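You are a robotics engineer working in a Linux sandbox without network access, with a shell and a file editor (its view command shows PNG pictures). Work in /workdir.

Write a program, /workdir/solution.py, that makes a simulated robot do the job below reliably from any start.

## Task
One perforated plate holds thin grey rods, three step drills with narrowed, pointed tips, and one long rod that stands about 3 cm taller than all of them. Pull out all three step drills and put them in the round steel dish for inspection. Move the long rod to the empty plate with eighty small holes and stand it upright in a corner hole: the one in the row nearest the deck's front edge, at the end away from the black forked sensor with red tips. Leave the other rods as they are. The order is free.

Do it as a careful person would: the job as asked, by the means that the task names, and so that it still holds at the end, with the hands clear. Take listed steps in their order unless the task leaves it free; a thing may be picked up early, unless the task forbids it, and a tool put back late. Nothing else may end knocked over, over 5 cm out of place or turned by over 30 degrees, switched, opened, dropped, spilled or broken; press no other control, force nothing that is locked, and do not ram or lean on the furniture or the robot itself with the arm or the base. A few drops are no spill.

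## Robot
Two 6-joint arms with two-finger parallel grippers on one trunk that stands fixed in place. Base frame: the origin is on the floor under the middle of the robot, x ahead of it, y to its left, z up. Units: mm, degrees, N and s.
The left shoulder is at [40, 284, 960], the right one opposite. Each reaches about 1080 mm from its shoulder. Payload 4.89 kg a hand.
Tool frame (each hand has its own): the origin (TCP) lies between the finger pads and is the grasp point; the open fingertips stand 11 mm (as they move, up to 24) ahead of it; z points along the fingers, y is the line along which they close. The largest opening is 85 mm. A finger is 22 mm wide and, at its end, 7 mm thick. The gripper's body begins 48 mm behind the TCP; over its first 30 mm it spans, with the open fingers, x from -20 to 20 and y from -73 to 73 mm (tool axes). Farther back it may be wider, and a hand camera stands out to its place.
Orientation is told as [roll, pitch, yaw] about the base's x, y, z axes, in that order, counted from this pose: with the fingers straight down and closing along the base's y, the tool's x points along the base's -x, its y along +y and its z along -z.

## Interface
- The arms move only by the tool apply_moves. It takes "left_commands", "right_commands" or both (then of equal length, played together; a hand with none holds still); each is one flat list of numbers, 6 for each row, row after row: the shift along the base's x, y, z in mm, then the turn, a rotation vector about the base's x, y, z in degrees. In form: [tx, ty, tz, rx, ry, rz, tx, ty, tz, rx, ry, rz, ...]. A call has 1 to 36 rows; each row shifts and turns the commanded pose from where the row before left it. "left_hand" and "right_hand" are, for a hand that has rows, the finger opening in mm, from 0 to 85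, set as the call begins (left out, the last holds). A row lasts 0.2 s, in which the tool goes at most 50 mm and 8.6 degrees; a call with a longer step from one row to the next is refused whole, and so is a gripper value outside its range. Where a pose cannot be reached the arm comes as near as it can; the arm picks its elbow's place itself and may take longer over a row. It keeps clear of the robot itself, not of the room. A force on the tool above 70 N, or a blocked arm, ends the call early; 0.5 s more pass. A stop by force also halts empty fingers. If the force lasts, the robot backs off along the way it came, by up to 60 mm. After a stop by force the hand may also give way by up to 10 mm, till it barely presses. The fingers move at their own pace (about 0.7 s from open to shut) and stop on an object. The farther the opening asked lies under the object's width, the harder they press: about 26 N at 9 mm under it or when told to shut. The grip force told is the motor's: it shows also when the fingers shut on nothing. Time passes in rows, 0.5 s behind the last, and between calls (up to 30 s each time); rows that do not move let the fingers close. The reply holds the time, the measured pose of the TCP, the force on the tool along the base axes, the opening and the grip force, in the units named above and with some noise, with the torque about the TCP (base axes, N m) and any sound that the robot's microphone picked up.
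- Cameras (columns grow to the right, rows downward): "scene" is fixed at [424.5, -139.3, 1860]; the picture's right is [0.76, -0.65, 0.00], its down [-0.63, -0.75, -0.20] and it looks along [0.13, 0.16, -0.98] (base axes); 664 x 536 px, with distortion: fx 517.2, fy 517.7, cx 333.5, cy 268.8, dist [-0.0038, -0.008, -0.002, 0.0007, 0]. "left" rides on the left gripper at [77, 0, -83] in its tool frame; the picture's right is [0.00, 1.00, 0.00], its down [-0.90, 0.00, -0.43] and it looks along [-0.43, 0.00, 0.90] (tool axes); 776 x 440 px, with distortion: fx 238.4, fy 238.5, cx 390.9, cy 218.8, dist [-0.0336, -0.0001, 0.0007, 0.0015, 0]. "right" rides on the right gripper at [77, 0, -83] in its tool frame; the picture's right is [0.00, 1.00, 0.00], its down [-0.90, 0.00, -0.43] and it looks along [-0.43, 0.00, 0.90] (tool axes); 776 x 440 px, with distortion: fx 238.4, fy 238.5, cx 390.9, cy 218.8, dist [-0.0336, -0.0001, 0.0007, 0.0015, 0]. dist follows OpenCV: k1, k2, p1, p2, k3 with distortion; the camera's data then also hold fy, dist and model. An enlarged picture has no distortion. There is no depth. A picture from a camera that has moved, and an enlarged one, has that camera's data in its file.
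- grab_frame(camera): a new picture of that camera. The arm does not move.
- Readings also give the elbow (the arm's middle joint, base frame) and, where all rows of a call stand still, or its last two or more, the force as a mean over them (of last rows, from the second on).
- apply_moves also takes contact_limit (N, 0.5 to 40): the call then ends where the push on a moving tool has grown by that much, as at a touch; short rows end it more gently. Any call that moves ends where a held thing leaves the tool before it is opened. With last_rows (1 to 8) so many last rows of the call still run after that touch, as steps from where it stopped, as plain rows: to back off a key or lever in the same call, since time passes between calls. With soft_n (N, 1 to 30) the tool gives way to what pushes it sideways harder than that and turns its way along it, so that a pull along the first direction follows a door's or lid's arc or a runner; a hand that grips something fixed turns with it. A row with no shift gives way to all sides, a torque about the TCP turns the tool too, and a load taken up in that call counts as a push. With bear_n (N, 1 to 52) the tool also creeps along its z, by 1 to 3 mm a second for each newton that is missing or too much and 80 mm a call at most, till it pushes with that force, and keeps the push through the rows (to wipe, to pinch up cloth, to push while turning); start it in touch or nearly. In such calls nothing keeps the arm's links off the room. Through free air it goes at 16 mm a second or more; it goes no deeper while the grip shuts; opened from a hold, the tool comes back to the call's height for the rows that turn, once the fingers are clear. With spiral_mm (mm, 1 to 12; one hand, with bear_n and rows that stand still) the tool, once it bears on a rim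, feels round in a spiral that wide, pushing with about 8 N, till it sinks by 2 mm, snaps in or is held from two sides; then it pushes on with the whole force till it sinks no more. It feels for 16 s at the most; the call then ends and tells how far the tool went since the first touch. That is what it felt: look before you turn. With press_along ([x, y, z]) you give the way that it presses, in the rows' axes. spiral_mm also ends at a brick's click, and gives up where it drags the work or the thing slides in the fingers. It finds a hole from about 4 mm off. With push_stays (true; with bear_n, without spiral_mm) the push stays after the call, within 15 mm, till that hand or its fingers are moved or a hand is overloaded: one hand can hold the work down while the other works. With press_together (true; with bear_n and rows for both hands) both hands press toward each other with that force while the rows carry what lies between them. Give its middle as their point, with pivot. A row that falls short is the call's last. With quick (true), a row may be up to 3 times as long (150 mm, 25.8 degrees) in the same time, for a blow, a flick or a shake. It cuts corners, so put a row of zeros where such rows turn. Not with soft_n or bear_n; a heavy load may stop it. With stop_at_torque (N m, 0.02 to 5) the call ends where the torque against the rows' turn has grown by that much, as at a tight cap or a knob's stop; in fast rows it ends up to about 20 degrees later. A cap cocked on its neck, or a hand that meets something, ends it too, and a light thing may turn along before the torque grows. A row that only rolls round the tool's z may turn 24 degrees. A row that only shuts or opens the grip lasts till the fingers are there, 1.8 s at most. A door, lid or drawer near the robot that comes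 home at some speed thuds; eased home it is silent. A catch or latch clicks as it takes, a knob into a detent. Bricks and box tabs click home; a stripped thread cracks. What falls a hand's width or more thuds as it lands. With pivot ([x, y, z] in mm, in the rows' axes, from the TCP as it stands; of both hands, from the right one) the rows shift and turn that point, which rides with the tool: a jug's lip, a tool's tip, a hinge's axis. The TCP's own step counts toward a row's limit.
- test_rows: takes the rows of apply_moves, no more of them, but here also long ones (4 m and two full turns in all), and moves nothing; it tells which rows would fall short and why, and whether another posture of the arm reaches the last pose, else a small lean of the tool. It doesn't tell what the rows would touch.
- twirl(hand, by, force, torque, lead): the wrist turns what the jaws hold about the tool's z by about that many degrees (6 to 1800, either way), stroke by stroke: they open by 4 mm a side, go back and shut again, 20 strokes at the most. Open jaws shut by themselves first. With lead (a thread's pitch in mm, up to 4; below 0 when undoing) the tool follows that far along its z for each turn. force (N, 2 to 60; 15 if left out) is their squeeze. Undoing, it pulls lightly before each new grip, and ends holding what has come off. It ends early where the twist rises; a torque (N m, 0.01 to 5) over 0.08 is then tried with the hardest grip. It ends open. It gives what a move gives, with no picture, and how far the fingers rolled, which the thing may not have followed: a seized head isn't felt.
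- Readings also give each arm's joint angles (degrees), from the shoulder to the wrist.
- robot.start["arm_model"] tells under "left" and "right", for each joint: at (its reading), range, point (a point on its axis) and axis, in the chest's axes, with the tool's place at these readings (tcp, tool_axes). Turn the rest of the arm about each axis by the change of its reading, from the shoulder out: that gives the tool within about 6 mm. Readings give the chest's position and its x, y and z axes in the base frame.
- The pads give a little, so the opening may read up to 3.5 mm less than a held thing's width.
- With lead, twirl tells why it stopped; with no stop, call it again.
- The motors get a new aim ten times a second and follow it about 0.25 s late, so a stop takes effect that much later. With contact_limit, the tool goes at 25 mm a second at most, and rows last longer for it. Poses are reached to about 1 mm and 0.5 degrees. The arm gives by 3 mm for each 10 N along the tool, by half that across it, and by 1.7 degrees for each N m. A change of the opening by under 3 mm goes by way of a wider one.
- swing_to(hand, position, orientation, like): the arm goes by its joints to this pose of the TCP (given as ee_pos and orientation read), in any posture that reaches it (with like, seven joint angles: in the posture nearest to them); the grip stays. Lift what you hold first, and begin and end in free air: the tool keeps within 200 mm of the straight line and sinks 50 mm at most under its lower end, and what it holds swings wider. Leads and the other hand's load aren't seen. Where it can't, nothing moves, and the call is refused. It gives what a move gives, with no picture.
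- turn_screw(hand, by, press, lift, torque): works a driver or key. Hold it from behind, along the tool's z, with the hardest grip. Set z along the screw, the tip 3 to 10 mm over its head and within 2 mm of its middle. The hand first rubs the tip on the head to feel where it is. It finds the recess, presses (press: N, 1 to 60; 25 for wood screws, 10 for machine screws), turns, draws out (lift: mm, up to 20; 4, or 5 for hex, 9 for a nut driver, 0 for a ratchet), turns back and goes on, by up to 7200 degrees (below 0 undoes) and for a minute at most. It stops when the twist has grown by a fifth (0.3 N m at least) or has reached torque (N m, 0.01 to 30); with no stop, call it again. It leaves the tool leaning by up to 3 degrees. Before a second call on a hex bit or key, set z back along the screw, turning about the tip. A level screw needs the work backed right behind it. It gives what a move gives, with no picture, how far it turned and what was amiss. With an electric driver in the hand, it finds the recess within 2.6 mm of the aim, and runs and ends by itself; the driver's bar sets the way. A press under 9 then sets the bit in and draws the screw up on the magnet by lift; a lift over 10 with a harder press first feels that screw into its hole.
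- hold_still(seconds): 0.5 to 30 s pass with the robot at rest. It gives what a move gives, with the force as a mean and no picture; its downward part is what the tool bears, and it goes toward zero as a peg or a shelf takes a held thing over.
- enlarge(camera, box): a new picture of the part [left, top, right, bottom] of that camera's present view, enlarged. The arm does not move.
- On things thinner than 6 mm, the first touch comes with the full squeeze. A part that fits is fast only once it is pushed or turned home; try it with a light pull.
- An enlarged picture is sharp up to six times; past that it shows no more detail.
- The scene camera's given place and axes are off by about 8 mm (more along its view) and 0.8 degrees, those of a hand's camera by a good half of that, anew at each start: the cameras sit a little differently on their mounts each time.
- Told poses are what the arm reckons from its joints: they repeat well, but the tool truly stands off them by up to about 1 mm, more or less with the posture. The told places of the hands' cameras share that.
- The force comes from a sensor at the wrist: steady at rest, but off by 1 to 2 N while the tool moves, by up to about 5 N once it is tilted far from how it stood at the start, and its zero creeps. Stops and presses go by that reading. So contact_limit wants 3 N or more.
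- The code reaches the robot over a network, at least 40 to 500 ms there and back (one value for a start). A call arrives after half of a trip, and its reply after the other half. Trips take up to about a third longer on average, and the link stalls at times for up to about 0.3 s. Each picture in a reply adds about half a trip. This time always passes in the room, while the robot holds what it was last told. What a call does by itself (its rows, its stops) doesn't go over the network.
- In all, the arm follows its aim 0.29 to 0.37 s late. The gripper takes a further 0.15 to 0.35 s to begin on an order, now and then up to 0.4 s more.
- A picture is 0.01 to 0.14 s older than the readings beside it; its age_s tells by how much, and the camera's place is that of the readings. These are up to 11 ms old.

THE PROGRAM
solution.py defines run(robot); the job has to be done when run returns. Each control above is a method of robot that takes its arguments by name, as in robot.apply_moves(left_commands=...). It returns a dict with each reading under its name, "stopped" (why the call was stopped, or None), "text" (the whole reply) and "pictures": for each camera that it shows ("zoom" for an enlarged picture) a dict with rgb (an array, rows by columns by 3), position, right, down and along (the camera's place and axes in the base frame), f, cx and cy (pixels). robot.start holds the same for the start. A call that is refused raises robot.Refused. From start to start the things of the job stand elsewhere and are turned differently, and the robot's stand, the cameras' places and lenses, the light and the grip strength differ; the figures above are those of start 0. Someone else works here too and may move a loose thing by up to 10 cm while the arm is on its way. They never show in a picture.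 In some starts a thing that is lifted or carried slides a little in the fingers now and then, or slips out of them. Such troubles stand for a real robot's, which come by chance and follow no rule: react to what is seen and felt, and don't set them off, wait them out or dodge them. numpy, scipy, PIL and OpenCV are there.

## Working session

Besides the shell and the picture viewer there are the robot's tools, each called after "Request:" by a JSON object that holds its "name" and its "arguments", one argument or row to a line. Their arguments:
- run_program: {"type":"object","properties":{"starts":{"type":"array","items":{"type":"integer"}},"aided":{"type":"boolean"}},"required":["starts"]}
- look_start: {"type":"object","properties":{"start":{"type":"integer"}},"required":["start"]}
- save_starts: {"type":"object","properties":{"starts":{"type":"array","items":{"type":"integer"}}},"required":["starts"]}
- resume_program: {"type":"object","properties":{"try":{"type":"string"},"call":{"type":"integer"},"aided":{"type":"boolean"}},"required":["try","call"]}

Start 0 reads:
t: 0.0
left_ee_pos: [517.5, 216.1, 1162.2]
left_orientation: [0.0, -0.1, 0.0]
left_force: [0.0, 0.0, 0.0]
left_torque: [0.0, 0.0, 0.0]
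left_finger_gap: 85.2
left_grip_force: 0.0
left_joint angles: [8.5, -1.3, 0.0, 88.4, 87.2, 90.0, 8.5]
left_elbow: [50.0, 414.1, 1385.1]
right_ee_pos: [594.1, -326.8, 1118.4]
right_orientation: [0.0, 0.1, -0.1]
right_force: [0.0, 0.0, 0.0]
right_torque: [0.0, 0.0, 0.0]
right_finger_gap: 85.2
right_grip_force: 0.1
right_joint angles: [-4.4, 4.7, 0.0, 88.7, 93.3, 90.0, -4.3]
right_elbow: [94.9, -416.1, 1383.9]
chest position: [-0.1, -0.0, 960.1]
chest axes: [[1.0, -0.0002, 0.0], [0.0002, 1.0, 0.0], [0.0, 0.0, 1.0]]
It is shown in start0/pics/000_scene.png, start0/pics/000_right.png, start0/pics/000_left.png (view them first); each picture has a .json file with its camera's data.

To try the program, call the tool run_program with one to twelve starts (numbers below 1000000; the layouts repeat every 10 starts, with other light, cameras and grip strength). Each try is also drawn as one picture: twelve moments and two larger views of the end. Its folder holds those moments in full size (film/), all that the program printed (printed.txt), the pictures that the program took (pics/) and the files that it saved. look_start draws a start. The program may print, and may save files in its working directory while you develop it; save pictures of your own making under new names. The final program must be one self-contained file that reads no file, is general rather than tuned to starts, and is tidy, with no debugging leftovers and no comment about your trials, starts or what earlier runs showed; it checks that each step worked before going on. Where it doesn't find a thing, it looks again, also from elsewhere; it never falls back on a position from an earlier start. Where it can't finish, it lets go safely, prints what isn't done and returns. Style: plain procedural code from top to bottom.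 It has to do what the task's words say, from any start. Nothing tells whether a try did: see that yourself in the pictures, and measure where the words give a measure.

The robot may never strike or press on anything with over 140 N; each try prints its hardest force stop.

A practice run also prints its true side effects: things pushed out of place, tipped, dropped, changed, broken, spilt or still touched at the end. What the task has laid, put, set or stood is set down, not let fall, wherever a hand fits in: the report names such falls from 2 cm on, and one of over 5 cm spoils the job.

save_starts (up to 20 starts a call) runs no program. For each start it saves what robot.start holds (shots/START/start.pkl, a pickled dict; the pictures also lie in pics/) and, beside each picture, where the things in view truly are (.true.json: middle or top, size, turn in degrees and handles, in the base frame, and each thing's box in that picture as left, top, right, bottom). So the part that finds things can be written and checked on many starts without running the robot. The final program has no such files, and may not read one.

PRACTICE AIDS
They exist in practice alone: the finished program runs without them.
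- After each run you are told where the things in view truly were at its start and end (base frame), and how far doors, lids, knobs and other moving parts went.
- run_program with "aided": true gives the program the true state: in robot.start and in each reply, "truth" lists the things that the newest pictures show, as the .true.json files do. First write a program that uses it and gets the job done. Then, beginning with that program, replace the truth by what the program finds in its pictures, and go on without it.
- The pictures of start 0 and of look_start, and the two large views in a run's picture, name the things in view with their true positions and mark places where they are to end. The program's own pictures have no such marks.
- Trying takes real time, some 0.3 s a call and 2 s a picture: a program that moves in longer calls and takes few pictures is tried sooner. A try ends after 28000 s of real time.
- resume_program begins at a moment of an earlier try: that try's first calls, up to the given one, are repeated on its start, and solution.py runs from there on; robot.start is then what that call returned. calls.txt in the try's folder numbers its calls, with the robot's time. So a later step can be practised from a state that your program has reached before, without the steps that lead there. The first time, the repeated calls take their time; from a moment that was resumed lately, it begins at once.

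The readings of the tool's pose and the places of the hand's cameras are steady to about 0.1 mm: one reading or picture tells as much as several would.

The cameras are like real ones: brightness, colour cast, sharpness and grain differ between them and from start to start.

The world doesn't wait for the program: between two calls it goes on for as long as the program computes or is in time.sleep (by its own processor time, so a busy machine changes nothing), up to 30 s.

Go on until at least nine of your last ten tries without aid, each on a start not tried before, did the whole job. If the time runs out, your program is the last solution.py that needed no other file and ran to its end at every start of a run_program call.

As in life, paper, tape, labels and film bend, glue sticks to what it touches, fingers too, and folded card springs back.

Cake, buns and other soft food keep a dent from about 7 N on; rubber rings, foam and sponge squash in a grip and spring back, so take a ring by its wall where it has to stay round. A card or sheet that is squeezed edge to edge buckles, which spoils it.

```bash
cd /workdir; ls -laR . | head -50; cat start0/pics/*.json; nproc; python3 -V
```

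```text
.:
total 16
drwxr-xr-x  4 agent agent 4096 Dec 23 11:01 .
drwxr-xr-x 22 root  root  4096 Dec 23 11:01 ..
drwxr-xr-x  2 agent agent 4096 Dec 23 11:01 pics
drwxr-xr-x  3 agent agent 4096 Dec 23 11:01 start0

./pics:
total 8
drwxr-xr-x 2 agent agent 4096 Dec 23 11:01 .
drwxr-xr-x 4 agent agent 4096 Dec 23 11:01 ..

./start0:
total 12
drwxr-xr-x 3 agent agent 4096 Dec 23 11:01 .
drwxr-xr-x 4 agent agent 4096 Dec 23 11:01 ..
drwxr-xr-x 2 agent agent 4096 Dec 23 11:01 pics

./start0/pics:
total 1496
drwxr-xr-x 2 agent agent   4096 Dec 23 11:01 .
drwxr-xr-x 3 agent agent   4096 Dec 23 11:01 ..
-rw-r--r-- 1 agent agent    271 Jan  1  1970 000_left.json
-rw-r--r-- 1 agent agent 518434 Jan  1  1970 000_left.png
-rw-r--r-- 1 agent agent    273 Jan  1  1970 000_right.json
-rw-r--r-- 1 agent agent 411644 Jan  1  1970 000_right.png
-rw-r--r-- 1 agent agent    274 Jan  1  1970 000_scene.json
-rw-r--r-- 1 agent agent 575652 Jan  1  1970 000_scene.png
{"position": [440.0, 216.6, 1244.9], "right": [0.0007, 1.0, 0.0012], "down": [0.9026, -0.0011, 0.4305], "along": [0.4305, 0.0008, -0.9026], "f": 238.4, "cx": 390.9, "cy": 218.8, "fy": 238.5, "dist": [-0.0336, -0.0001, 0.0007, 0.0015, 0], "model": "radial", "age_s": 0.03}{"position": [518.7, -326.8, 1201.0], "right": [0.0016, 1.0, 0.0016], "down": [0.9036, -0.0021, 0.4283], "along": [0.4283, 0.0007, -0.9036], "f": 238.4, "cx": 390.9, "cy": 218.8, "fy": 238.5, "dist": [-0.0336, -0.0001, 0.0007, 0.0015, 0], "model": "radial", "age_s": 0.026}{"position": [424.5, -139.3, 1860.0], "right": [0.763, -0.6464, 0.0], "down": [-0.6328, -0.7468, -0.2047], "along": [0.1323, 0.1562, -0.9788], "f": 517.2, "cx": 333.5, "cy": 268.8, "fy": 517.7, "dist": [-0.0038, -0.008, -0.002, 0.0007, 0], "model": "radial", "age_s": 0.063}2
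Python 3.13.15
```

View /workdir/start0/pics/000_scene.png

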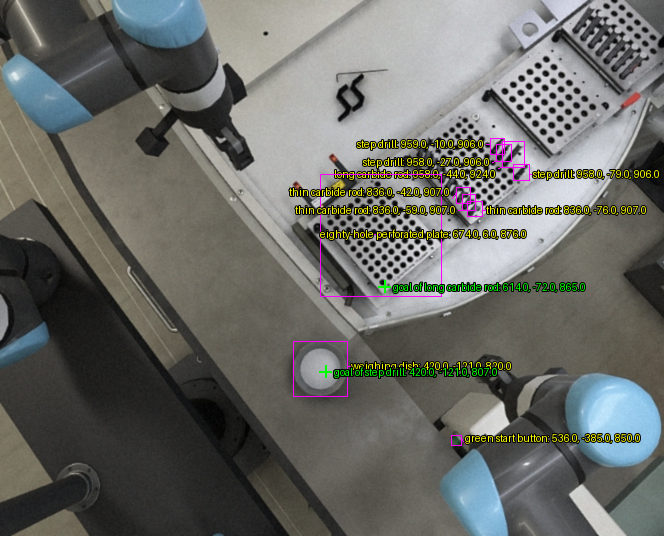

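View /workdir/start0/pics/000_right.png

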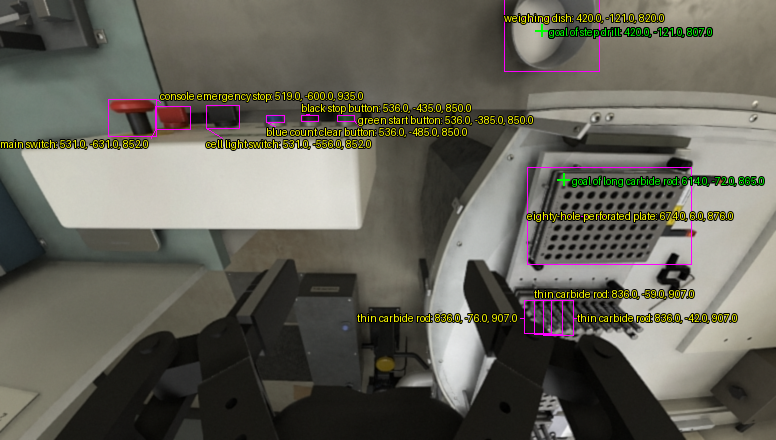

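View /workdir/start0/pics/000_left.png

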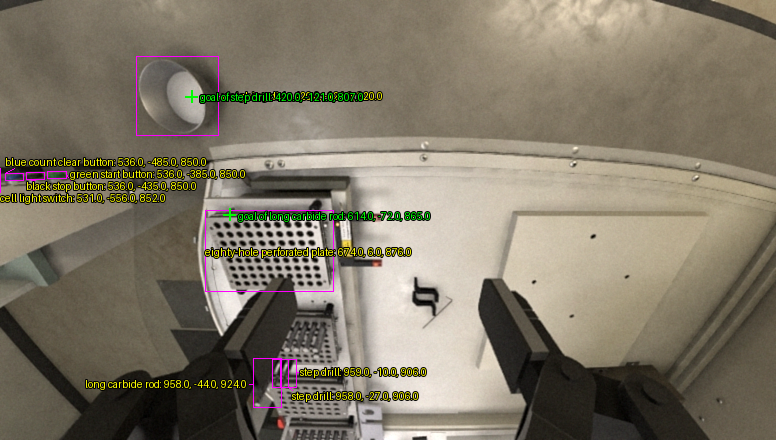

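Request:
{"name": "save_starts", "arguments": {
  "starts": [0,1,2,3,4,5,6,7,8,9,10,11,12,13,14,15,16,17,18,19]
}}

```text
shots/0: start.pkl, pics/000_scene.true.json, pics/000_right.true.json, pics/000_left.true.json
shots/1: start.pkl, pics/000_scene.true.json, pics/000_right.true.json, pics/000_left.true.json
shots/2: start.pkl, pics/000_scene.true.json, pics/000_right.true.json, pics/000_left.true.json
shots/3: start.pkl, pics/000_scene.true.json, pics/000_right.true.json, pics/000_left.true.json
shots/4: start.pkl, pics/000_scene.true.json, pics/000_right.true.json, pics/000_left.true.json
shots/5: start.pkl, pics/000_scene.true.json, pics/000_right.true.json, pics/000_left.true.json
shots/6: start.pkl, pics/000_scene.true.json, pics/000_right.true.json, pics/000_left.true.json
shots/7: start.pkl, pics/000_scene.true.json, pics/000_right.true.json, pics/000_left.true.json
shots/8: start.pkl, pics/000_scene.true.json, pics/000_right.true.json, pics/000_left.true.json
shots/9: start.pkl, pics/000_scene.true.json, pics/000_right.true.json, pics/000_left.true.json
shots/10: start.pkl, pics/000_scene.true.json, pics/000_right.true.json, pics/000_left.true.json
shots/11: start.pkl, pics/000_scene.true.json, pics/000_right.true.json, pics/000_left.true.json
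shots/12: start.pkl, pics/000_scene.true.json, pics/000_right.true.json, pics/000_left.true.json
shots/13: start.pkl, pics/000_scene.true.json, pics/000_right.true.json, pics/000_left.true.json
shots/14: start.pkl, pics/000_scene.true.json, pics/000_right.true.json, pics/000_left.true.json
shots/15: start.pkl, pics/000_scene.true.json, pics/000_right.true.json, pics/000_left.true.json
shots/16: start.pkl, pics/000_scene.true.json, pics/000_right.true.json, pics/000_left.true.json
shots/17: start.pkl, pics/000_scene.true.json, pics/000_right.true.json, pics/000_left.true.json
shots/18: start.pkl, pics/000_scene.true.json, pics/000_right.true.json, pics/000_left.true.json
shots/19: start.pkl, pics/000_scene.true.json, pics/000_right.true.json, pics/000_left.true.json
```

```bash
cd /workdir; ls shots/0 shots/0/pics; cat shots/0/pics/000_scene.true.json; echo; python3 -c "
import pickle
d=pickle.load(open('shots/0/start.pkl','rb'))
for k,v in d.items():
    if k!='pictures': print(k,v)
for k,v in d['pictures'].items():
    print(k,{a:(b if a!='rgb' else b.shape) for a,b in v.items()})
"
```

```text
shots/0:
pics
start.pkl

shots/0/pics:
000_left.json
000_left.png
000_left.true.json
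000_right.json
000_right.png
000_right.true.json
000_scene.json
000_scene.png
000_scene.true.json
{"time_s": 0.0, "things": [{"name": "step drill", "centre": [958.0, -79.0, 906.0], "size": [11.0, 11.0, 82.0], "yaw": 10.0, "tilt": 0, "foot_top_z": [865.0, 947.0], "box": [513, 164, 529, 180]}, {"name": "weighing dish", "centre": [420.0, -121.0, 820.0], "size": [104.0, 101.0, 41.0], "yaw": 38.0, "tilt": 0, "foot_top_z": [800.0, 841.0], "box": [293, 341, 347, 396]}, {"name": "step drill", "centre": [959.0, -10.0, 906.0], "size": [11.0, 11.0, 82.0], "yaw": -90.0, "tilt": 0, "foot_top_z": [865.0, 947.0], "box": [490, 138, 504, 154]}, {"name": "step drill", "centre": [958.0, -27.0, 906.0], "size": [11.0, 11.0, 82.0], "yaw": -40.0, "tilt": 0, "foot_top_z": [865.0, 947.0], "box": [496, 144, 511, 161]}, {"name": "long carbide rod", "centre": [958.0, -44.0, 924.0], "size": [11.0, 11.0, 118.0], "yaw": -90.0, "tilt": 0, "foot_top_z": [865.0, 983.0], "box": [502, 141, 524, 167]}, {"name": "plate D row 1 hole 10", "top": [614.0, -72.0, 865.0], "size": [12.0, 12.0], "yaw": -89.0}, {"name": "green start button", "centre": [536.0, -385.0, 850.0], "handles": [[530.0, -385.0, 850.0]], "moves": "slides", "axis": [1.0, 0.0, 0.0], "now": -0.0, "shut_open": [0.0, 4.0], "box": [451, 435, 461, 445]}, {"name": "black stop button", "centre": [536.0, -435.0, 850.0], "handles": [[530.0, -435.0, 850.0]], "moves": "slides", "axis": [1.0, 0.0, 0.0], "now": -0.0, "shut_open": [0.0, 4.0]}, {"name": "blue count clear button", "centre": [536.0, -485.0, 850.0], "handles": [[530.0, -485.0, 850.0]], "moves": "slides", "axis": [1.0, 0.0, 0.0], "now": -0.0, "shut_open": [0.0, 4.0]}, {"name": "console emergency stop", "centre": [519.0, -600.0, 935.0], "handles": [[514.0, -600.0, 935.0]], "moves": "slides", "axis":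 [1.0, 0.0, 0.0], "now": 0.0, "shut_open": [0.0, 8.0]}, {"name": "cell light switch", "centre": [531.0, -556.0, 852.0], "handles": [[525.0, -555.0, 852.0]], "moves": "turns", "axis": [1.0, 0.0, 0.0], "pivot": [544.0, -555.0, 852.0], "now": 90.0, "shut_open": [0.0, 90.0]}, {"name": "eighty-hole perforated plate", "centre": [674.0, 6.0, 876.0], "size": [190.0, 150.0, 28.0], "yaw": -89.0, "tilt": 0, "foot_top_z": [862.0, 890.0], "box": [320, 174, 441, 296]}, {"name": "thin carbide rod", "centre": [836.0, -76.0, 907.0], "size": [11.0, 11.0, 85.0], "yaw": -117.0, "tilt": 0, "foot_top_z": [865.0, 950.0], "box": [467, 201, 482, 216]}, {"name": "main switch", "centre": [531.0, -631.0, 852.0], "handles": [[525.0, -630.0, 852.0]], "moves": "turns", "axis": [1.0, 0.0, 0.0], "pivot": [544.0, -630.0, 852.0], "now": 90.0, "shut_open": [0.0, 90.0]}, {"name": "thin carbide rod", "centre": [836.0, -59.0, 907.0], "size": [11.0, 11.0, 85.0], "yaw": -154.0, "tilt": 0, "foot_top_z": [865.0, 950.0], "box": [462, 194, 475, 210]}, {"name": "thin carbide rod", "centre": [836.0, -42.0, 907.0], "size": [11.0, 11.0, 85.0], "yaw": 169.0, "tilt": 0, "foot_top_z": [865.0, 950.0], "box": [456, 187, 470, 203]}]}
stopped None
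text t: 0.0
left_ee_pos: [517.5, 216.1, 1162.2]
left_orientation: [0.0, -0.1, 0.0]
left_force: [0.0, 0.0, 0.0]
left_torque: [0.0, 0.0, 0.0]
left_finger_gap: 85.2
left_grip_force: 0.0
left_joint angles: [8.5, -1.3, 0.0, 88.4, 87.2, 90.0, 8.5]
left_elbow: [50.0, 414.1, 1385.1]
right_ee_pos: [594.1, -326.8, 1118.4]
right_orientation: [0.0, 0.1, -0.1]
right_force: [0.0, 0.0, 0.0]
right_torque: [0.0, 0.0, 0.0]
right_finger_gap: 85.2
right_grip_force: 0.1
right_joint angles: [-4.4, 4.7, 0.0, 88.7, 93.3, 90.0, -4.3]
right_elbow: [94.9, -416.1, 1383.9]
chest position: [-0.1, -0.0, 960.1]
chest axes: [[1.0, -0.0002, 0.0], [0.0002, 1.0, 0.0], [0.0, 0.0, 1.0]]
t 0.0
left_ee_pos [517.5, 216.1, 1162.2]
left_orientation [0.0, -0.1, 0.0]
left_force [0.0, 0.0, 0.0]
left_torque [0.0, 0.0, 0.0]
left_finger_gap 85.2
left_grip_force 0.0
left_joint angles [8.5, -1.3, 0.0, 88.4, 87.2, 90.0, 8.5]
left_elbow [50.0, 414.1, 1385.1]
right_ee_pos [594.1, -326.8, 1118.4]
right_orientation [0.0, 0.1, -0.1]
right_force [0.0, 0.0, 0.0]
right_torque [0.0, 0.0, 0.0]
right_finger_gap 85.2
right_grip_force 0.1
right_joint angles [-4.4, 4.7, 0.0, 88.7, 93.3, 90.0, -4.3]
right_elbow [94.9, -416.1, 1383.9]
chest position [-0.1, -0.0, 960.1]
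chest axes [[1.0, -0.0002, 0.0], [0.0002, 1.0, 0.0], [0.0, 0.0, 1.0]]
arm_model {'left': {'at': [8.48, -1.26, 0.0, 88.44, 87.24, 89.99, 8.48], 'range': [[-170.0, 170.0], [-95.0, 112.0], [0.0, 0.0], [2.0, 164.0], [-66.0, 273.0], [-170.0, 170.0], [-175.0, 175.0]], 'point': [[60.0, 420.0, 0.0], [39.6, 283.5, 0.0], [39.6, 283.5, 0.0], [49.7, 414.5, 424.9], [437.0, 356.7, 444.2], [418.2, 231.1, 444.2], [517.2, 216.3, 344.3]], 'axis': [[0.0, 0.0, -1.0], [0.1475, 0.9891, 0.0], [0.0, 0.0, 0.0], [0.1475, 0.9891, 0.0], [-0.1475, -0.9891, 0.0], [0.9891, -0.1475, 0.001], [-0.0009, 0.0003, 1.0]], 'slides': [False, False, False, False, False, False, False], 'tcp': [517.4, 216.3, 202.2], 'tool_axes': [[-1.0, 0.0, -0.0009], [0.0, 1.0, -0.0003], [0.0009, -0.0003, -1.0]]}, 'right': {'at': [-4.4, 4.66, 0.0, 88.7, 93.29, 89.99, -4.34], 'range': [[-170.0, 170.0], [-95.0, 112.0], [0.0, 0.0], [2.0, 164.0], [-66.0, 273.0], [-170.0, 170.0], [-175.0, 175.0]], 'point': [[60.0, -420.0, 0.0], [70.6, -282.4, 0.0], [70.6, -282.4, 0.0], [95.0, -415.7, 423.6], [485.1, -445.7, 400.6], [494.9, -319.1, 400.6], [594.5, -326.7, 300.5]], 'axis': [[0.0, 0.0, 1.0], [0.0768, 0.9971, 0.0], [0.0, 0.0, 0.0], [0.0768, 0.9971, 0.0], [-0.0768, -0.9971, 0.0], [-0.997, 0.0768, 0.0012], [-0.0012, 0.0003, -1.0]], 'slides': [False, False, False, False, False, False, False], 'tcp': [594.3, -326.7, 158.4], 'tool_axes': [[-1.0, 0.0011, 0.0012], [0.0011, 1.0, 0.0003], [-0.0012, 0.0003, -1.0]]}}
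scene {'position': array([ 424.5, -139.3, 1860. ]), 'right': array([ 0.763 , -0.6464,  0.    ]), 'down': array([-0.6328, -0.7468, -0.2047]), 'along': array([ 0.1323,  0.1562, -0.9788]), 'f': 517.2, 'cx': 333.5, 'cy': 268.8, 'fy': 517.7, 'dist': array([-0.0038, -0.008 , -0.002 ,  0.0007,  0.    ]), 'model': 'radial', 'age_s': 0.063, 'rgb': (536, 664, 3)}
right {'position': array([ 518.7, -326.8, 1201. ]), 'right': array([0.0016, 1.    , 0.0016]), 'down': array([ 0.9036, -0.0021,  0.4283]), 'along': array([ 4.283e-01,  7.000e-04, -9.036e-01]), 'f': 238.4, 'cx': 390.9, 'cy': 218.8, 'fy': 238.5, 'dist': array([-0.0336, -0.0001,  0.0007,  0.0015,  0.    ]), 'model': 'radial', 'age_s': 0.026, 'rgb': (440, 776, 3)}
left {'position': array([ 440. ,  216.6, 1244.9]), 'right': array([7.0e-04, 1.0e+00, 1.2e-03]), 'down': array([ 0.9026, -0.0011,  0.4305]), 'along': array([ 4.305e-01,  8.000e-04, -9.026e-01]), 'f': 238.4, 'cx': 390.9, 'cy': 218.8, 'fy': 238.5, 'dist': array([-0.0336, -0.0001,  0.0007,  0.0015,  0.    ]), 'model': 'radial', 'age_s': 0.03, 'rgb': (440, 776, 3)}
```

```bash
cd /workdir; python3 -c "
from PIL import Image
W=Image.new('RGB',(664*3,536*2))
for j in range(2):
  W=Image.new('RGB',(664*3,536*2))
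  for i in range(6):
    W.paste(Image.open(f'shots/{j*6+i}/pics/000_scene.png'),(664*(i%3),536*(i//3)))
  W.save(f'/tmp/m{j}.png')
"
```

```text
(no output)
```

View /tmp/m0.png

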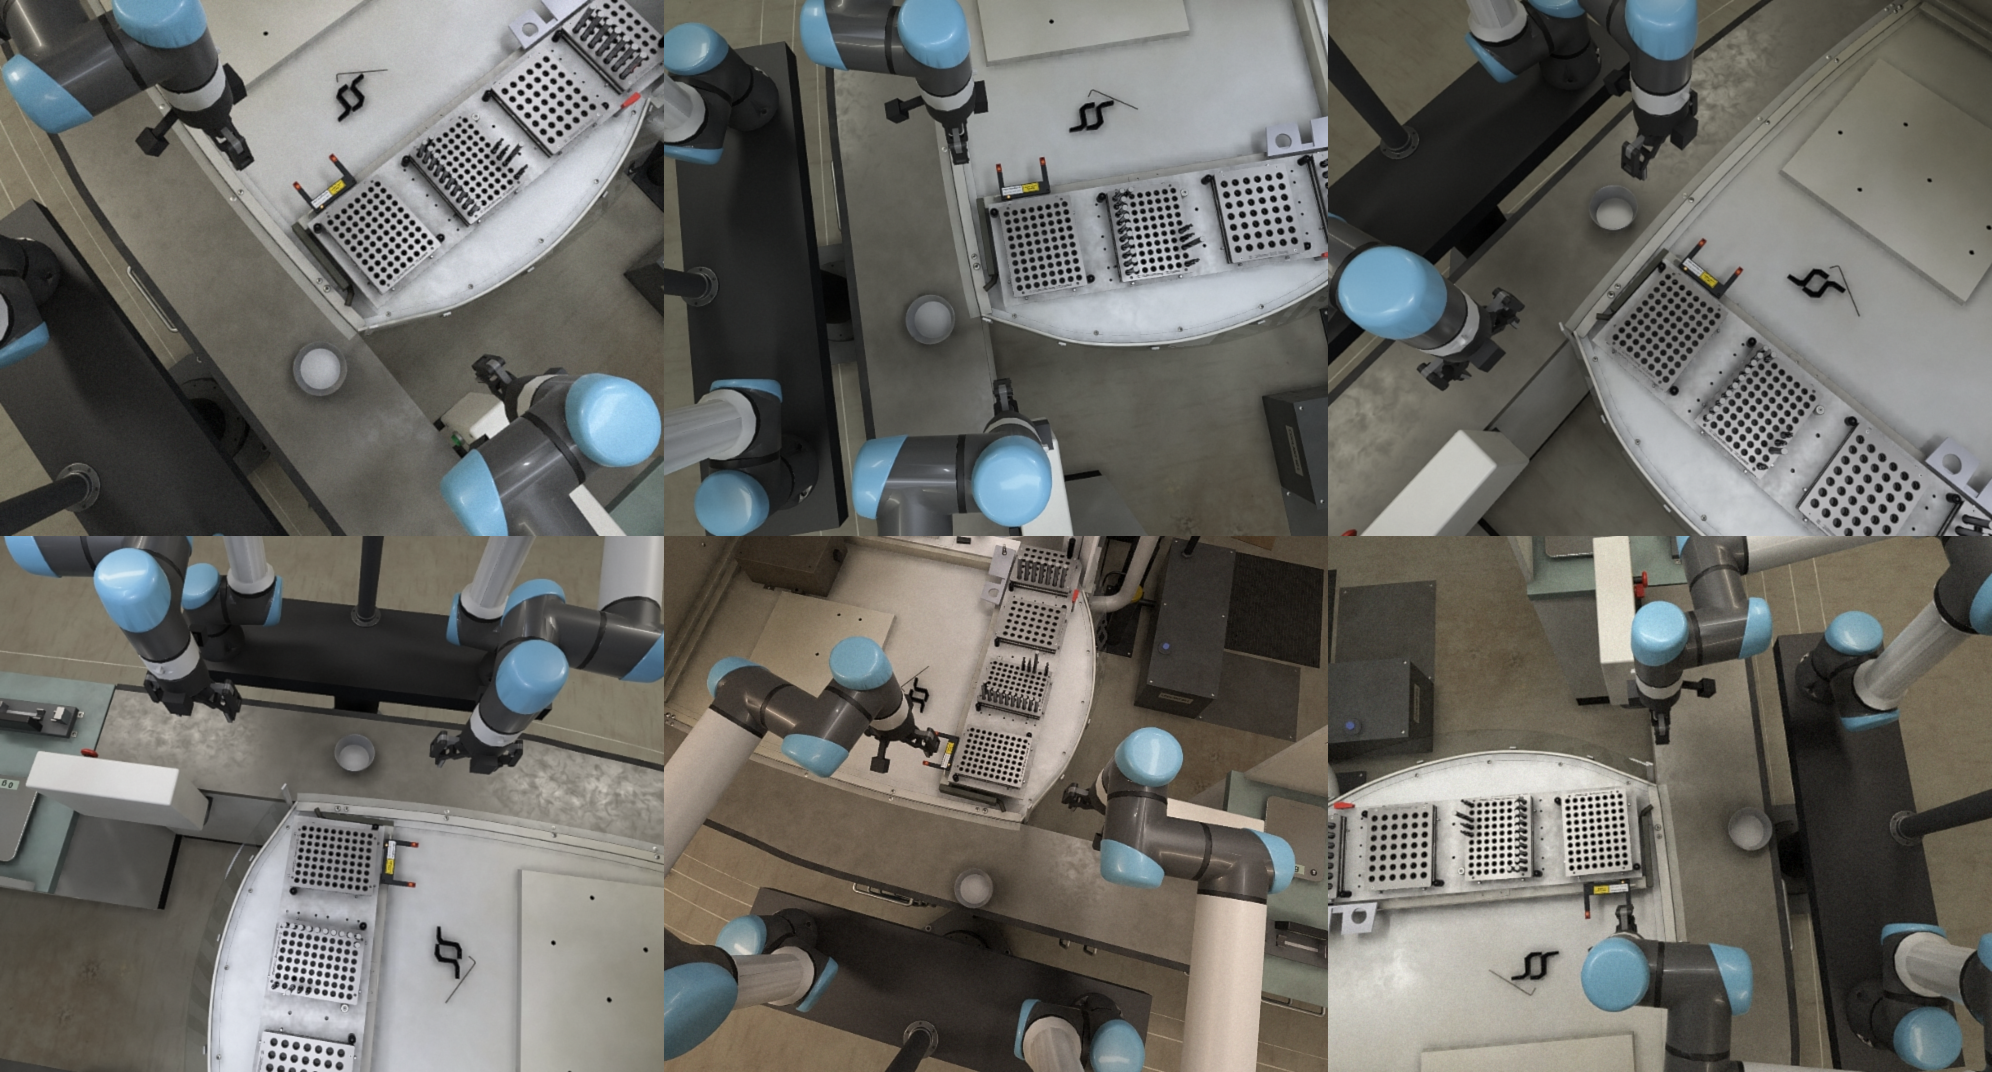

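View /tmp/m1.png

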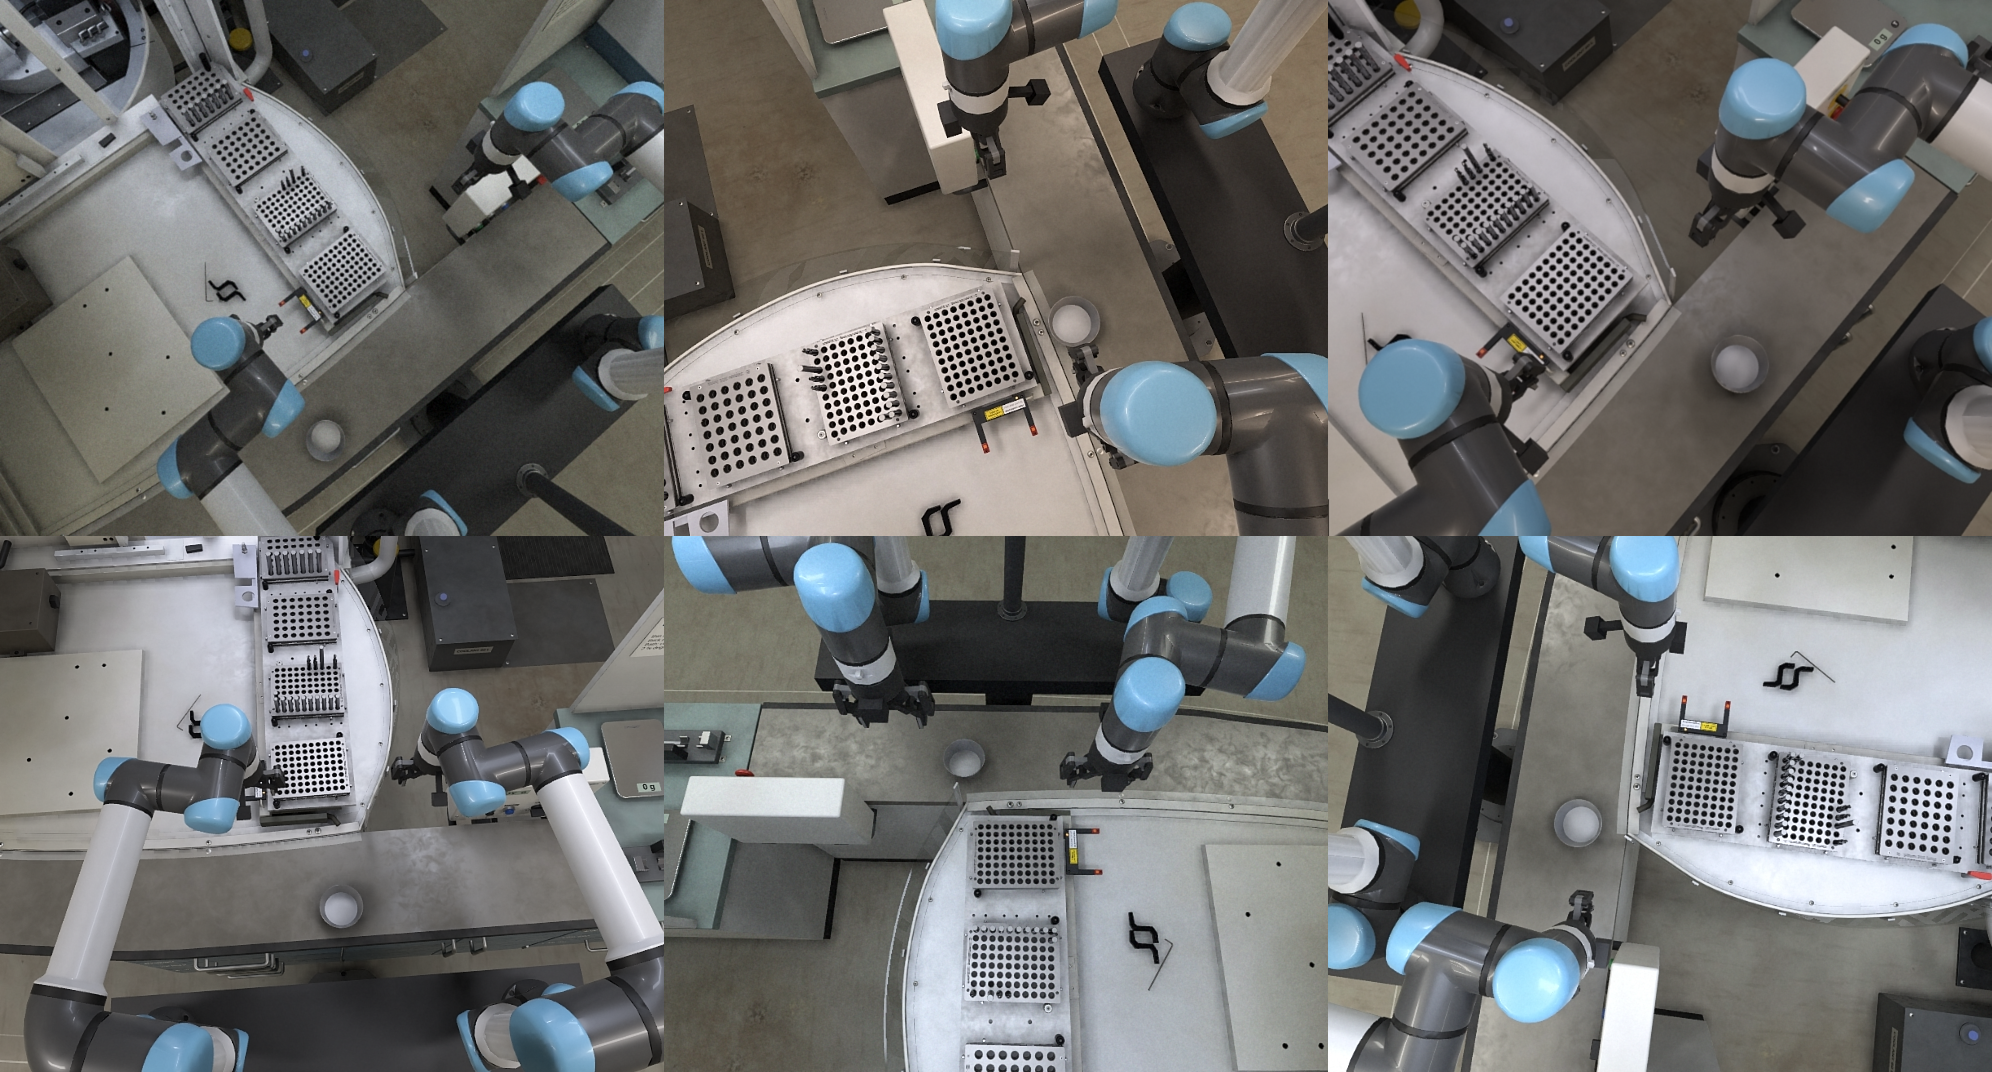

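```bash
cd /workdir; python3 -c "
import json,pickle,numpy as np
for s in range(20):
    d=pickle.load(open(f'shots/{s}/start.pkl','rb'))
    print('== start',s,'L',d['left_ee_pos'],'R',d['right_ee_pos'],'chest',d['chest position'], 'f',d['pictures']['left']['f'],d['pictures']['left']['rgb'].shape, d['pictures']['scene']['f'],d['pictures']['scene']['rgb'].shape)
    seen=set()
    for c in ['scene','left','right']:
        for t in json.load(open(f'shots/{s}/pics/000_{c}.true.json'))['things']:
            if 'moves' in t and 'green' not in t['name']: continue
            k=(t['name'],tuple(t.get('centre',t.get('top'))),tuple(t.get('size',[])),t.get('yaw') if ('plate' in t['name']) else '',t.get('tilt'))
            seen.add(k)
    if s<12:
      for k in sorted(seen): print('   ',*k)
"
```

```text
== start 0 L [517.5, 216.1, 1162.2] R [594.1, -326.8, 1118.4] chest [-0.1, -0.0, 960.1] f 238.4 (440, 776, 3) 517.2 (536, 664, 3)
    eighty-hole perforated plate (674.0, 6.0, 876.0) (190.0, 150.0, 28.0) -89.0 0
    green start button (536.0, -385.0, 850.0) ()  None
    long carbide rod (958.0, -44.0, 924.0) (11.0, 11.0, 118.0)  0
    plate D row 1 hole 10 (614.0, -72.0, 865.0) (12.0, 12.0) -89.0 None
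    step drill (958.0, -79.0, 906.0) (11.0, 11.0, 82.0)  0
    step drill (958.0, -27.0, 906.0) (11.0, 11.0, 82.0)  0
    step drill (959.0, -10.0, 906.0) (11.0, 11.0, 82.0)  0
    thin carbide rod (836.0, -76.0, 907.0) (11.0, 11.0, 85.0)  0
    thin carbide rod (836.0, -59.0, 907.0) (11.0, 11.0, 85.0)  0
    thin carbide rod (836.0, -42.0, 907.0) (11.0, 11.0, 85.0)  0
    weighing dish (420.0, -121.0, 820.0) (104.0, 101.0, 41.0)  0
== start 1 L [543.3, 139.0, 1092.9] R [552.8, -344.6, 1114.5] chest [-0.0, 0.1, 960.0] f 238.4 (440, 776, 3) 489.6 (536, 664, 3)
    eighty-hole perforated plate (674.0, -44.0, 876.0) (190.0, 150.0, 28.0) -89.0 0
    green start button (536.0, -435.0, 850.0) ()  None
    long carbide rod (958.0, -94.0, 924.0) (11.0, 11.0, 118.0)  0
    plate D row 1 hole 10 (614.0, -122.0, 865.0) (12.0, 12.0) -89.0 None
    step drill (958.0, -129.0, 906.0) (11.0, 11.0, 82.0)  0
    step drill (958.0, -77.0, 906.0) (11.0, 11.0, 82.0)  0
    step drill (959.0, -60.0, 906.0) (11.0, 11.0, 82.0)  0
    thin carbide rod (838.0, -6.0, 907.0) (11.0, 11.0, 85.0)  0
    thin carbide rod (838.0, 11.0, 907.0) (11.0, 11.0, 85.0)  0
    thin carbide rod (838.0, 28.0, 907.0) (11.0, 11.0, 85.0)  0
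    thin carbide rod (856.0, 28.0, 907.0) (11.0, 11.0, 85.0)  0
    weighing dish (419.0, -154.0, 820.0) (104.0, 101.0, 41.0)  0
== start 2 L [518.7, 213.2, 1143.0] R [533.4, -172.2, 1137.4] chest [0.1, -0.1, 960.1] f 238.4 (440, 776, 3) 519.6 (536, 664, 3)
    eighty-hole perforated plate (674.0, 56.0, 876.0) (190.0, 150.0, 28.0) -89.0 0
    green start button (536.0, -335.0, 850.0) ()  None
    long carbide rod (958.0, 6.0, 924.0) (11.0, 11.0, 118.0)  0
    plate D row 1 hole 10 (614.0, -22.0, 865.0) (12.0, 12.0) -89.0 None
    step drill (958.0, -28.0, 906.0) (11.0, 11.0, 82.0)  0
    step drill (958.0, 23.0, 906.0) (11.0, 11.0, 82.0)  0
    step drill (959.0, 40.0, 906.0) (11.0, 11.0, 82.0)  0
    thin carbide rod (836.0, -26.0, 907.0) (11.0, 11.0, 85.0)  0
    thin carbide rod (836.0, -9.0, 907.0) (11.0, 11.0, 85.0)  0
    thin carbide rod (838.0, 77.0, 907.0) (11.0, 11.0, 85.0)  0
    thin carbide rod (838.0, 94.0, 907.0) (11.0, 11.0, 85.0)  0
    thin carbide rod (838.0, 111.0, 907.0) (11.0, 11.0, 85.0)  0
    thin carbide rod (838.0, 128.0, 907.0) (11.0, 11.0, 85.0)  0
    weighing dish (413.0, 189.0, 820.0) (104.0, 101.0, 41.0)  0
== start 3 L [511.9, 229.0, 1128.0] R [503.8, -245.4, 1193.2] chest [0.1, -0.1, 960.0] f 238.4 (440, 776, 3) 422.8 (536, 664, 3)
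    eighty-hole perforated plate (674.0, 6.0, 876.0) (190.0, 150.0, 28.0) -89.0 0
    green start button (536.0, -385.0, 850.0) ()  None
    long carbide rod (958.0, -44.0, 924.0) (11.0, 11.0, 118.0)  0
    plate D row 1 hole 10 (614.0, -72.0, 865.0) (12.0, 12.0) -89.0 None
    step drill (958.0, -79.0, 906.0) (11.0, 11.0, 82.0)  0
    step drill (958.0, -27.0, 906.0) (11.0, 11.0, 82.0)  0
    step drill (959.0, -10.0, 906.0) (11.0, 11.0, 82.0)  0
    thin carbide rod (838.0, 27.0, 907.0) (11.0, 11.0, 85.0)  0
    thin carbide rod (838.0, 44.0, 907.0) (11.0, 11.0, 85.0)  0
    thin carbide rod (838.0, 61.0, 907.0) (11.0, 11.0, 85.0)  0
    thin carbide rod (838.0, 78.0, 907.0) (11.0, 11.0, 85.0)  0
    thin carbide rod (856.0, 78.0, 907.0) (11.0, 11.0, 85.0)  0
    weighing dish (384.0, 21.0, 820.0) (104.0, 101.0, 41.0)  0
== start 4 L [540.5, 148.3, 1166.6] R [499.8, -252.6, 1172.7] chest [0.1, 0.0, 960.2] f 238.4 (440, 776, 3) 392.1 (536, 664, 3)
    eighty-hole perforated plate (674.0, 6.0, 876.0) (190.0, 150.0, 28.0) -89.0 0
    green start button (536.0, -385.0, 850.0) ()  None
    long carbide rod (958.0, -44.0, 924.0) (11.0, 11.0, 118.0)  0
    plate D row 1 hole 10 (614.0, -72.0, 865.0) (12.0, 12.0) -89.0 None
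    step drill (958.0, -79.0, 906.0) (11.0, 11.0, 82.0)  0
    step drill (958.0, -27.0, 906.0) (11.0, 11.0, 82.0)  0
    step drill (959.0, -10.0, 906.0) (11.0, 11.0, 82.0)  0
    thin carbide rod (837.0, 9.0, 907.0) (11.0, 11.0, 85.0)  0
    thin carbide rod (838.0, 27.0, 907.0) (11.0, 11.0, 85.0)  0
    thin carbide rod (838.0, 44.0, 907.0) (11.0, 11.0, 85.0)  0
    thin carbide rod (838.0, 61.0, 907.0) (11.0, 11.0, 85.0)  0
    thin carbide rod (838.0, 78.0, 907.0) (11.0, 11.0, 85.0)  0
    thin carbide rod (856.0, 78.0, 907.0) (11.0, 11.0, 85.0)  0
    weighing dish (311.0, -33.0, 820.0) (104.0, 101.0, 41.0)  0
== start 5 L [598.0, 197.9, 1121.3] R [513.1, -225.6, 1105.5] chest [0.1, 0.2, 959.9] f 238.4 (440, 776, 3) 463.0 (536, 664, 3)
    cranked gripper jaw (823.0, 248.0, 806.0) (60.0, 68.0, 12.0)  0
    eighty-hole perforated plate (674.0, -44.0, 876.0) (190.0, 150.0, 28.0) -89.0 0
    green start button (536.0, -435.0, 850.0) ()  None
    long carbide rod (958.0, -94.0, 924.0) (11.0, 11.0, 118.0)  0
    plate D row 1 hole 10 (614.0, -122.0, 865.0) (12.0, 12.0) -89.0 None
    step drill (958.0, -129.0, 906.0) (11.0, 11.0, 82.0)  0
    step drill (958.0, -77.0, 906.0) (11.0, 11.0, 82.0)  0
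    step drill (959.0, -60.0, 906.0) (11.0, 11.0, 82.0)  0
    thin carbide rod (836.0, -126.0, 907.0) (11.0, 11.0, 85.0)  0
    thin carbide rod (838.0, -23.0, 907.0) (11.0, 11.0, 85.0)  0
    thin carbide rod (838.0, -6.0, 907.0) (11.0, 11.0, 85.0)  0
    thin carbide rod (838.0, 11.0, 907.0) (11.0, 11.0, 85.0)  0
    thin carbide rod (838.0, 28.0, 907.0) (11.0, 11.0, 85.0)  0
    thin carbide rod (856.0, 28.0, 907.0) (11.0, 11.0, 85.0)  0
    weighing dish (311.0, -28.0, 820.0) (104.0, 101.0, 41.0)  0
== start 6 L [643.0, 323.5, 1101.4] R [626.9, -277.2, 1121.1] chest [0.0, 0.1, 959.8] f 238.4 (440, 776, 3) 404.5 (536, 664, 3)
    cranked gripper jaw (823.0, 348.0, 806.0) (60.0, 68.0, 12.0)  0
    eighty-hole perforated plate (674.0, 56.0, 876.0) (190.0, 150.0, 28.0) -89.0 0
    green start button (536.0, -335.0, 850.0) ()  None
    long carbide rod (958.0, 6.0, 924.0) (11.0, 11.0, 118.0)  0
    plate D row 1 hole 10 (614.0, -22.0, 865.0) (12.0, 12.0) -89.0 None
    step drill (958.0, -29.0, 906.0) (11.0, 11.0, 82.0)  0
    step drill (958.0, 23.0, 906.0) (11.0, 11.0, 82.0)  0
    step drill (959.0, 40.0, 906.0) (11.0, 11.0, 82.0)  0
    thin carbide rod (838.0, 94.0, 907.0) (11.0, 11.0, 85.0)  0
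    thin carbide rod (838.0, 111.0, 907.0) (11.0, 11.0, 85.0)  0
    thin carbide rod (838.0, 128.0, 907.0) (11.0, 11.0, 85.0)  0
    thin carbide rod (856.0, 128.0, 907.0) (11.0, 11.0, 85.0)  0
    weighing dish (348.0, 370.0, 820.0) (104.0, 101.0, 41.0)  0
== start 7 L [537.9, 155.7, 1174.9] R [553.0, -252.0, 1145.6] chest [0.2, -0.1, 960.1] f 238.4 (440, 776, 3) 501.2 (536, 664, 3)
    eighty-hole perforated plate (674.0, 6.0, 876.0) (190.0, 150.0, 28.0) -89.0 0
    green start button (536.0, -385.0, 850.0) ()  None
    long carbide rod (958.0, -44.0, 924.0) (11.0, 11.0, 118.0)  0
    plate D row 1 hole 10 (614.0, -72.0, 865.0) (12.0, 12.0) -89.0 None
    step drill (958.0, -79.0, 906.0) (11.0, 11.0, 82.0)  0
    step drill (958.0, -27.0, 906.0) (11.0, 11.0, 82.0)  0
    step drill (959.0, -10.0, 906.0) (11.0, 11.0, 82.0)  0
    thin carbide rod (836.0, -76.0, 907.0) (11.0, 11.0, 85.0)  0
    thin carbide rod (836.0, -59.0, 907.0) (11.0, 11.0, 85.0)  0
    thin carbide rod (838.0, 44.0, 907.0) (11.0, 11.0, 85.0)  0
    thin carbide rod (838.0, 61.0, 907.0) (11.0, 11.0, 85.0)  0
    thin carbide rod (838.0, 78.0, 907.0) (11.0, 11.0, 85.0)  0
    weighing dish (463.0, 22.0, 820.0) (104.0, 101.0, 41.0)  0
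== start 8 L [541.0, 147.1, 1145.0] R [504.2, -245.5, 1136.0] chest [0.1, -0.1, 960.0] f 238.4 (440, 776, 3) 576.8 (536, 664, 3)
    eighty-hole perforated plate (674.0, -44.0, 876.0) (190.0, 150.0, 28.0) -89.0 0
    green start button (536.0, -435.0, 850.0) ()  None
    long carbide rod (958.0, -94.0, 924.0) (11.0, 11.0, 118.0)  0
    plate D row 1 hole 10 (614.0, -122.0, 865.0) (12.0, 12.0) -89.0 None
    step drill (958.0, -129.0, 906.0) (11.0, 11.0, 82.0)  0
    step drill (958.0, -77.0, 906.0) (11.0, 11.0, 82.0)  0
    step drill (959.0, -60.0, 906.0) (11.0, 11.0, 82.0)  0
    thin carbide rod (836.0, -126.0, 907.0) (11.0, 11.0, 85.0)  0
    thin carbide rod (838.0, -23.0, 907.0) (11.0, 11.0, 85.0)  0
    thin carbide rod (838.0, -6.0, 907.0) (11.0, 11.0, 85.0)  0
    thin carbide rod (838.0, 11.0, 907.0) (11.0, 11.0, 85.0)  0
    thin carbide rod (838.0, 28.0, 907.0) (11.0, 11.0, 85.0)  0
    thin carbide rod (856.0, 28.0, 907.0) (11.0, 11.0, 85.0)  0
    weighing dish (357.0, -157.0, 820.0) (104.0, 101.0, 41.0)  0
== start 9 L [532.4, 175.2, 1116.7] R [530.4, -181.3, 1124.2] chest [-0.1, -0.0, 960.0] f 238.4 (440, 776, 3) 563.3 (536, 664, 3)
    eighty-hole perforated plate (674.0, 56.0, 876.0) (190.0, 150.0, 28.0) -89.0 0
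    green start button (536.0, -335.0, 850.0) ()  None
    long carbide rod (958.0, 6.0, 924.0) (11.0, 11.0, 118.0)  0
    plate D row 1 hole 10 (614.0, -22.0, 865.0) (12.0, 12.0) -89.0 None
    step drill (958.0, -29.0, 906.0) (11.0, 11.0, 82.0)  0
    step drill (958.0, 23.0, 906.0) (11.0, 11.0, 82.0)  0
    step drill (959.0, 40.0, 906.0) (11.0, 11.0, 82.0)  0
    thin carbide rod (837.0, 59.0, 907.0) (11.0, 11.0, 85.0)  0
    thin carbide rod (838.0, 77.0, 907.0) (11.0, 11.0, 85.0)  0
    thin carbide rod (838.0, 94.0, 907.0) (11.0, 11.0, 85.0)  0
    thin carbide rod (838.0, 111.0, 907.0) (11.0, 11.0, 85.0)  0
    thin carbide rod (838.0, 128.0, 907.0) (11.0, 11.0, 85.0)  0
    thin carbide rod (856.0, 128.0, 907.0) (11.0, 11.0, 85.0)  0
    weighing dish (332.0, 2.0, 820.0) (104.0, 101.0, 41.0)  0
== start 10 L [587.2, 144.8, 1099.2] R [520.0, -210.2, 1188.3] chest [-0.0, 0.1, 960.0] f 238.4 (440, 776, 3) 429.7 (536, 664, 3)
    eighty-hole perforated plate (674.0, 6.0, 876.0) (190.0, 150.0, 28.0) -89.0 0
    long carbide rod (958.0, -44.0, 924.0) (11.0, 11.0, 118.0)  0
    plate D row 1 hole 10 (614.0, -72.0, 865.0) (12.0, 12.0) -89.0 None
    step drill (958.0, -79.0, 906.0) (11.0, 11.0, 82.0)  0
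    step drill (958.0, -27.0, 906.0) (11.0, 11.0, 82.0)  0
    step drill (959.0, -10.0, 906.0) (11.0, 11.0, 82.0)  0
    thin carbide rod (836.0, -42.0, 907.0) (11.0, 11.0, 85.0)  0
    thin carbide rod (837.0, -25.0, 907.0) (11.0, 11.0, 85.0)  0
    thin carbide rod (837.0, -8.0, 907.0) (11.0, 11.0, 85.0)  0
    thin carbide rod (837.0, 9.0, 907.0) (11.0, 11.0, 85.0)  0
    thin carbide rod (838.0, 27.0, 907.0) (11.0, 11.0, 85.0)  0
    thin carbide rod (838.0, 44.0, 907.0) (11.0, 11.0, 85.0)  0
    thin carbide rod (838.0, 61.0, 907.0) (11.0, 11.0, 85.0)  0
    thin carbide rod (838.0, 78.0, 907.0) (11.0, 11.0, 85.0)  0
    thin carbide rod (856.0, 78.0, 907.0) (11.0, 11.0, 85.0)  0
    weighing dish (420.0, -121.0, 820.0) (104.0, 101.0, 41.0)  0
== start 11 L [549.2, 113.9, 1100.0] R [502.2, -344.8, 1110.2] chest [0.1, 0.0, 960.0] f 238.4 (440, 776, 3) 479.0 (536, 664, 3)
    eighty-hole perforated plate (674.0, -44.0, 876.0) (190.0, 150.0, 28.0) -89.0 0
    green start button (536.0, -435.0, 850.0) ()  None
    long carbide rod (958.0, -94.0, 924.0) (11.0, 11.0, 118.0)  0
    plate D row 1 hole 10 (614.0, -122.0, 865.0) (12.0, 12.0) -89.0 None
    step drill (958.0, -128.0, 906.0) (11.0, 11.0, 82.0)  0
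    step drill (958.0, -77.0, 906.0) (11.0, 11.0, 82.0)  0
    step drill (959.0, -60.0, 906.0) (11.0, 11.0, 82.0)  0
    thin carbide rod (838.0, -6.0, 907.0) (11.0, 11.0, 85.0)  0
    thin carbide rod (838.0, 11.0, 907.0) (11.0, 11.0, 85.0)  0
    thin carbide rod (838.0, 28.0, 907.0) (11.0, 11.0, 85.0)  0
    thin carbide rod (856.0, 28.0, 907.0) (11.0, 11.0, 85.0)  0
    weighing dish (419.0, -154.0, 820.0) (104.0, 101.0, 41.0)  0
== start 12 L [563.7, 270.2, 1141.0] R [538.0, -158.2, 1166.5] chest [0.0, -0.1, 959.8] f 238.4 (440, 776, 3) 421.3 (536, 664, 3)
== start 13 L [654.6, 308.6, 1109.1] R [579.2, -311.1, 1166.5] chest [0.2, -0.1, 960.1] f 238.4 (440, 776, 3) 553.2 (536, 664, 3)
== start 14 L [529.7, 183.3, 1180.2] R [587.7, -330.6, 1174.6] chest [-0.0, -0.1, 960.1] f 238.4 (440, 776, 3) 551.2 (536, 664, 3)
== start 15 L [522.1, 205.0, 1169.5] R [500.6, -251.9, 1107.1] chest [-0.1, -0.1, 960.0] f 238.4 (440, 776, 3) 476.4 (536, 664, 3)
== start 16 L [561.8, 230.5, 1140.5] R [531.3, -178.0, 1182.1] chest [0.0, 0.1, 960.0] f 238.4 (440, 776, 3) 371.8 (536, 664, 3)
== start 17 L [565.9, 261.1, 1174.9] R [552.3, -300.5, 1137.1] chest [-0.0, -0.1, 960.0] f 238.4 (440, 776, 3) 599.5 (536, 664, 3)
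== start 18 L [594.5, 156.2, 1110.1] R [598.5, -294.6, 1135.8] chest [0.1, -0.1, 959.9] f 238.4 (440, 776, 3) 383.2 (536, 664, 3)
== start 19 L [517.4, 216.7, 1131.7] R [514.3, -223.1, 1162.7] chest [0.0, -0.0, 960.0] f 238.4 (440, 776, 3) 460.1 (536, 664, 3)
```

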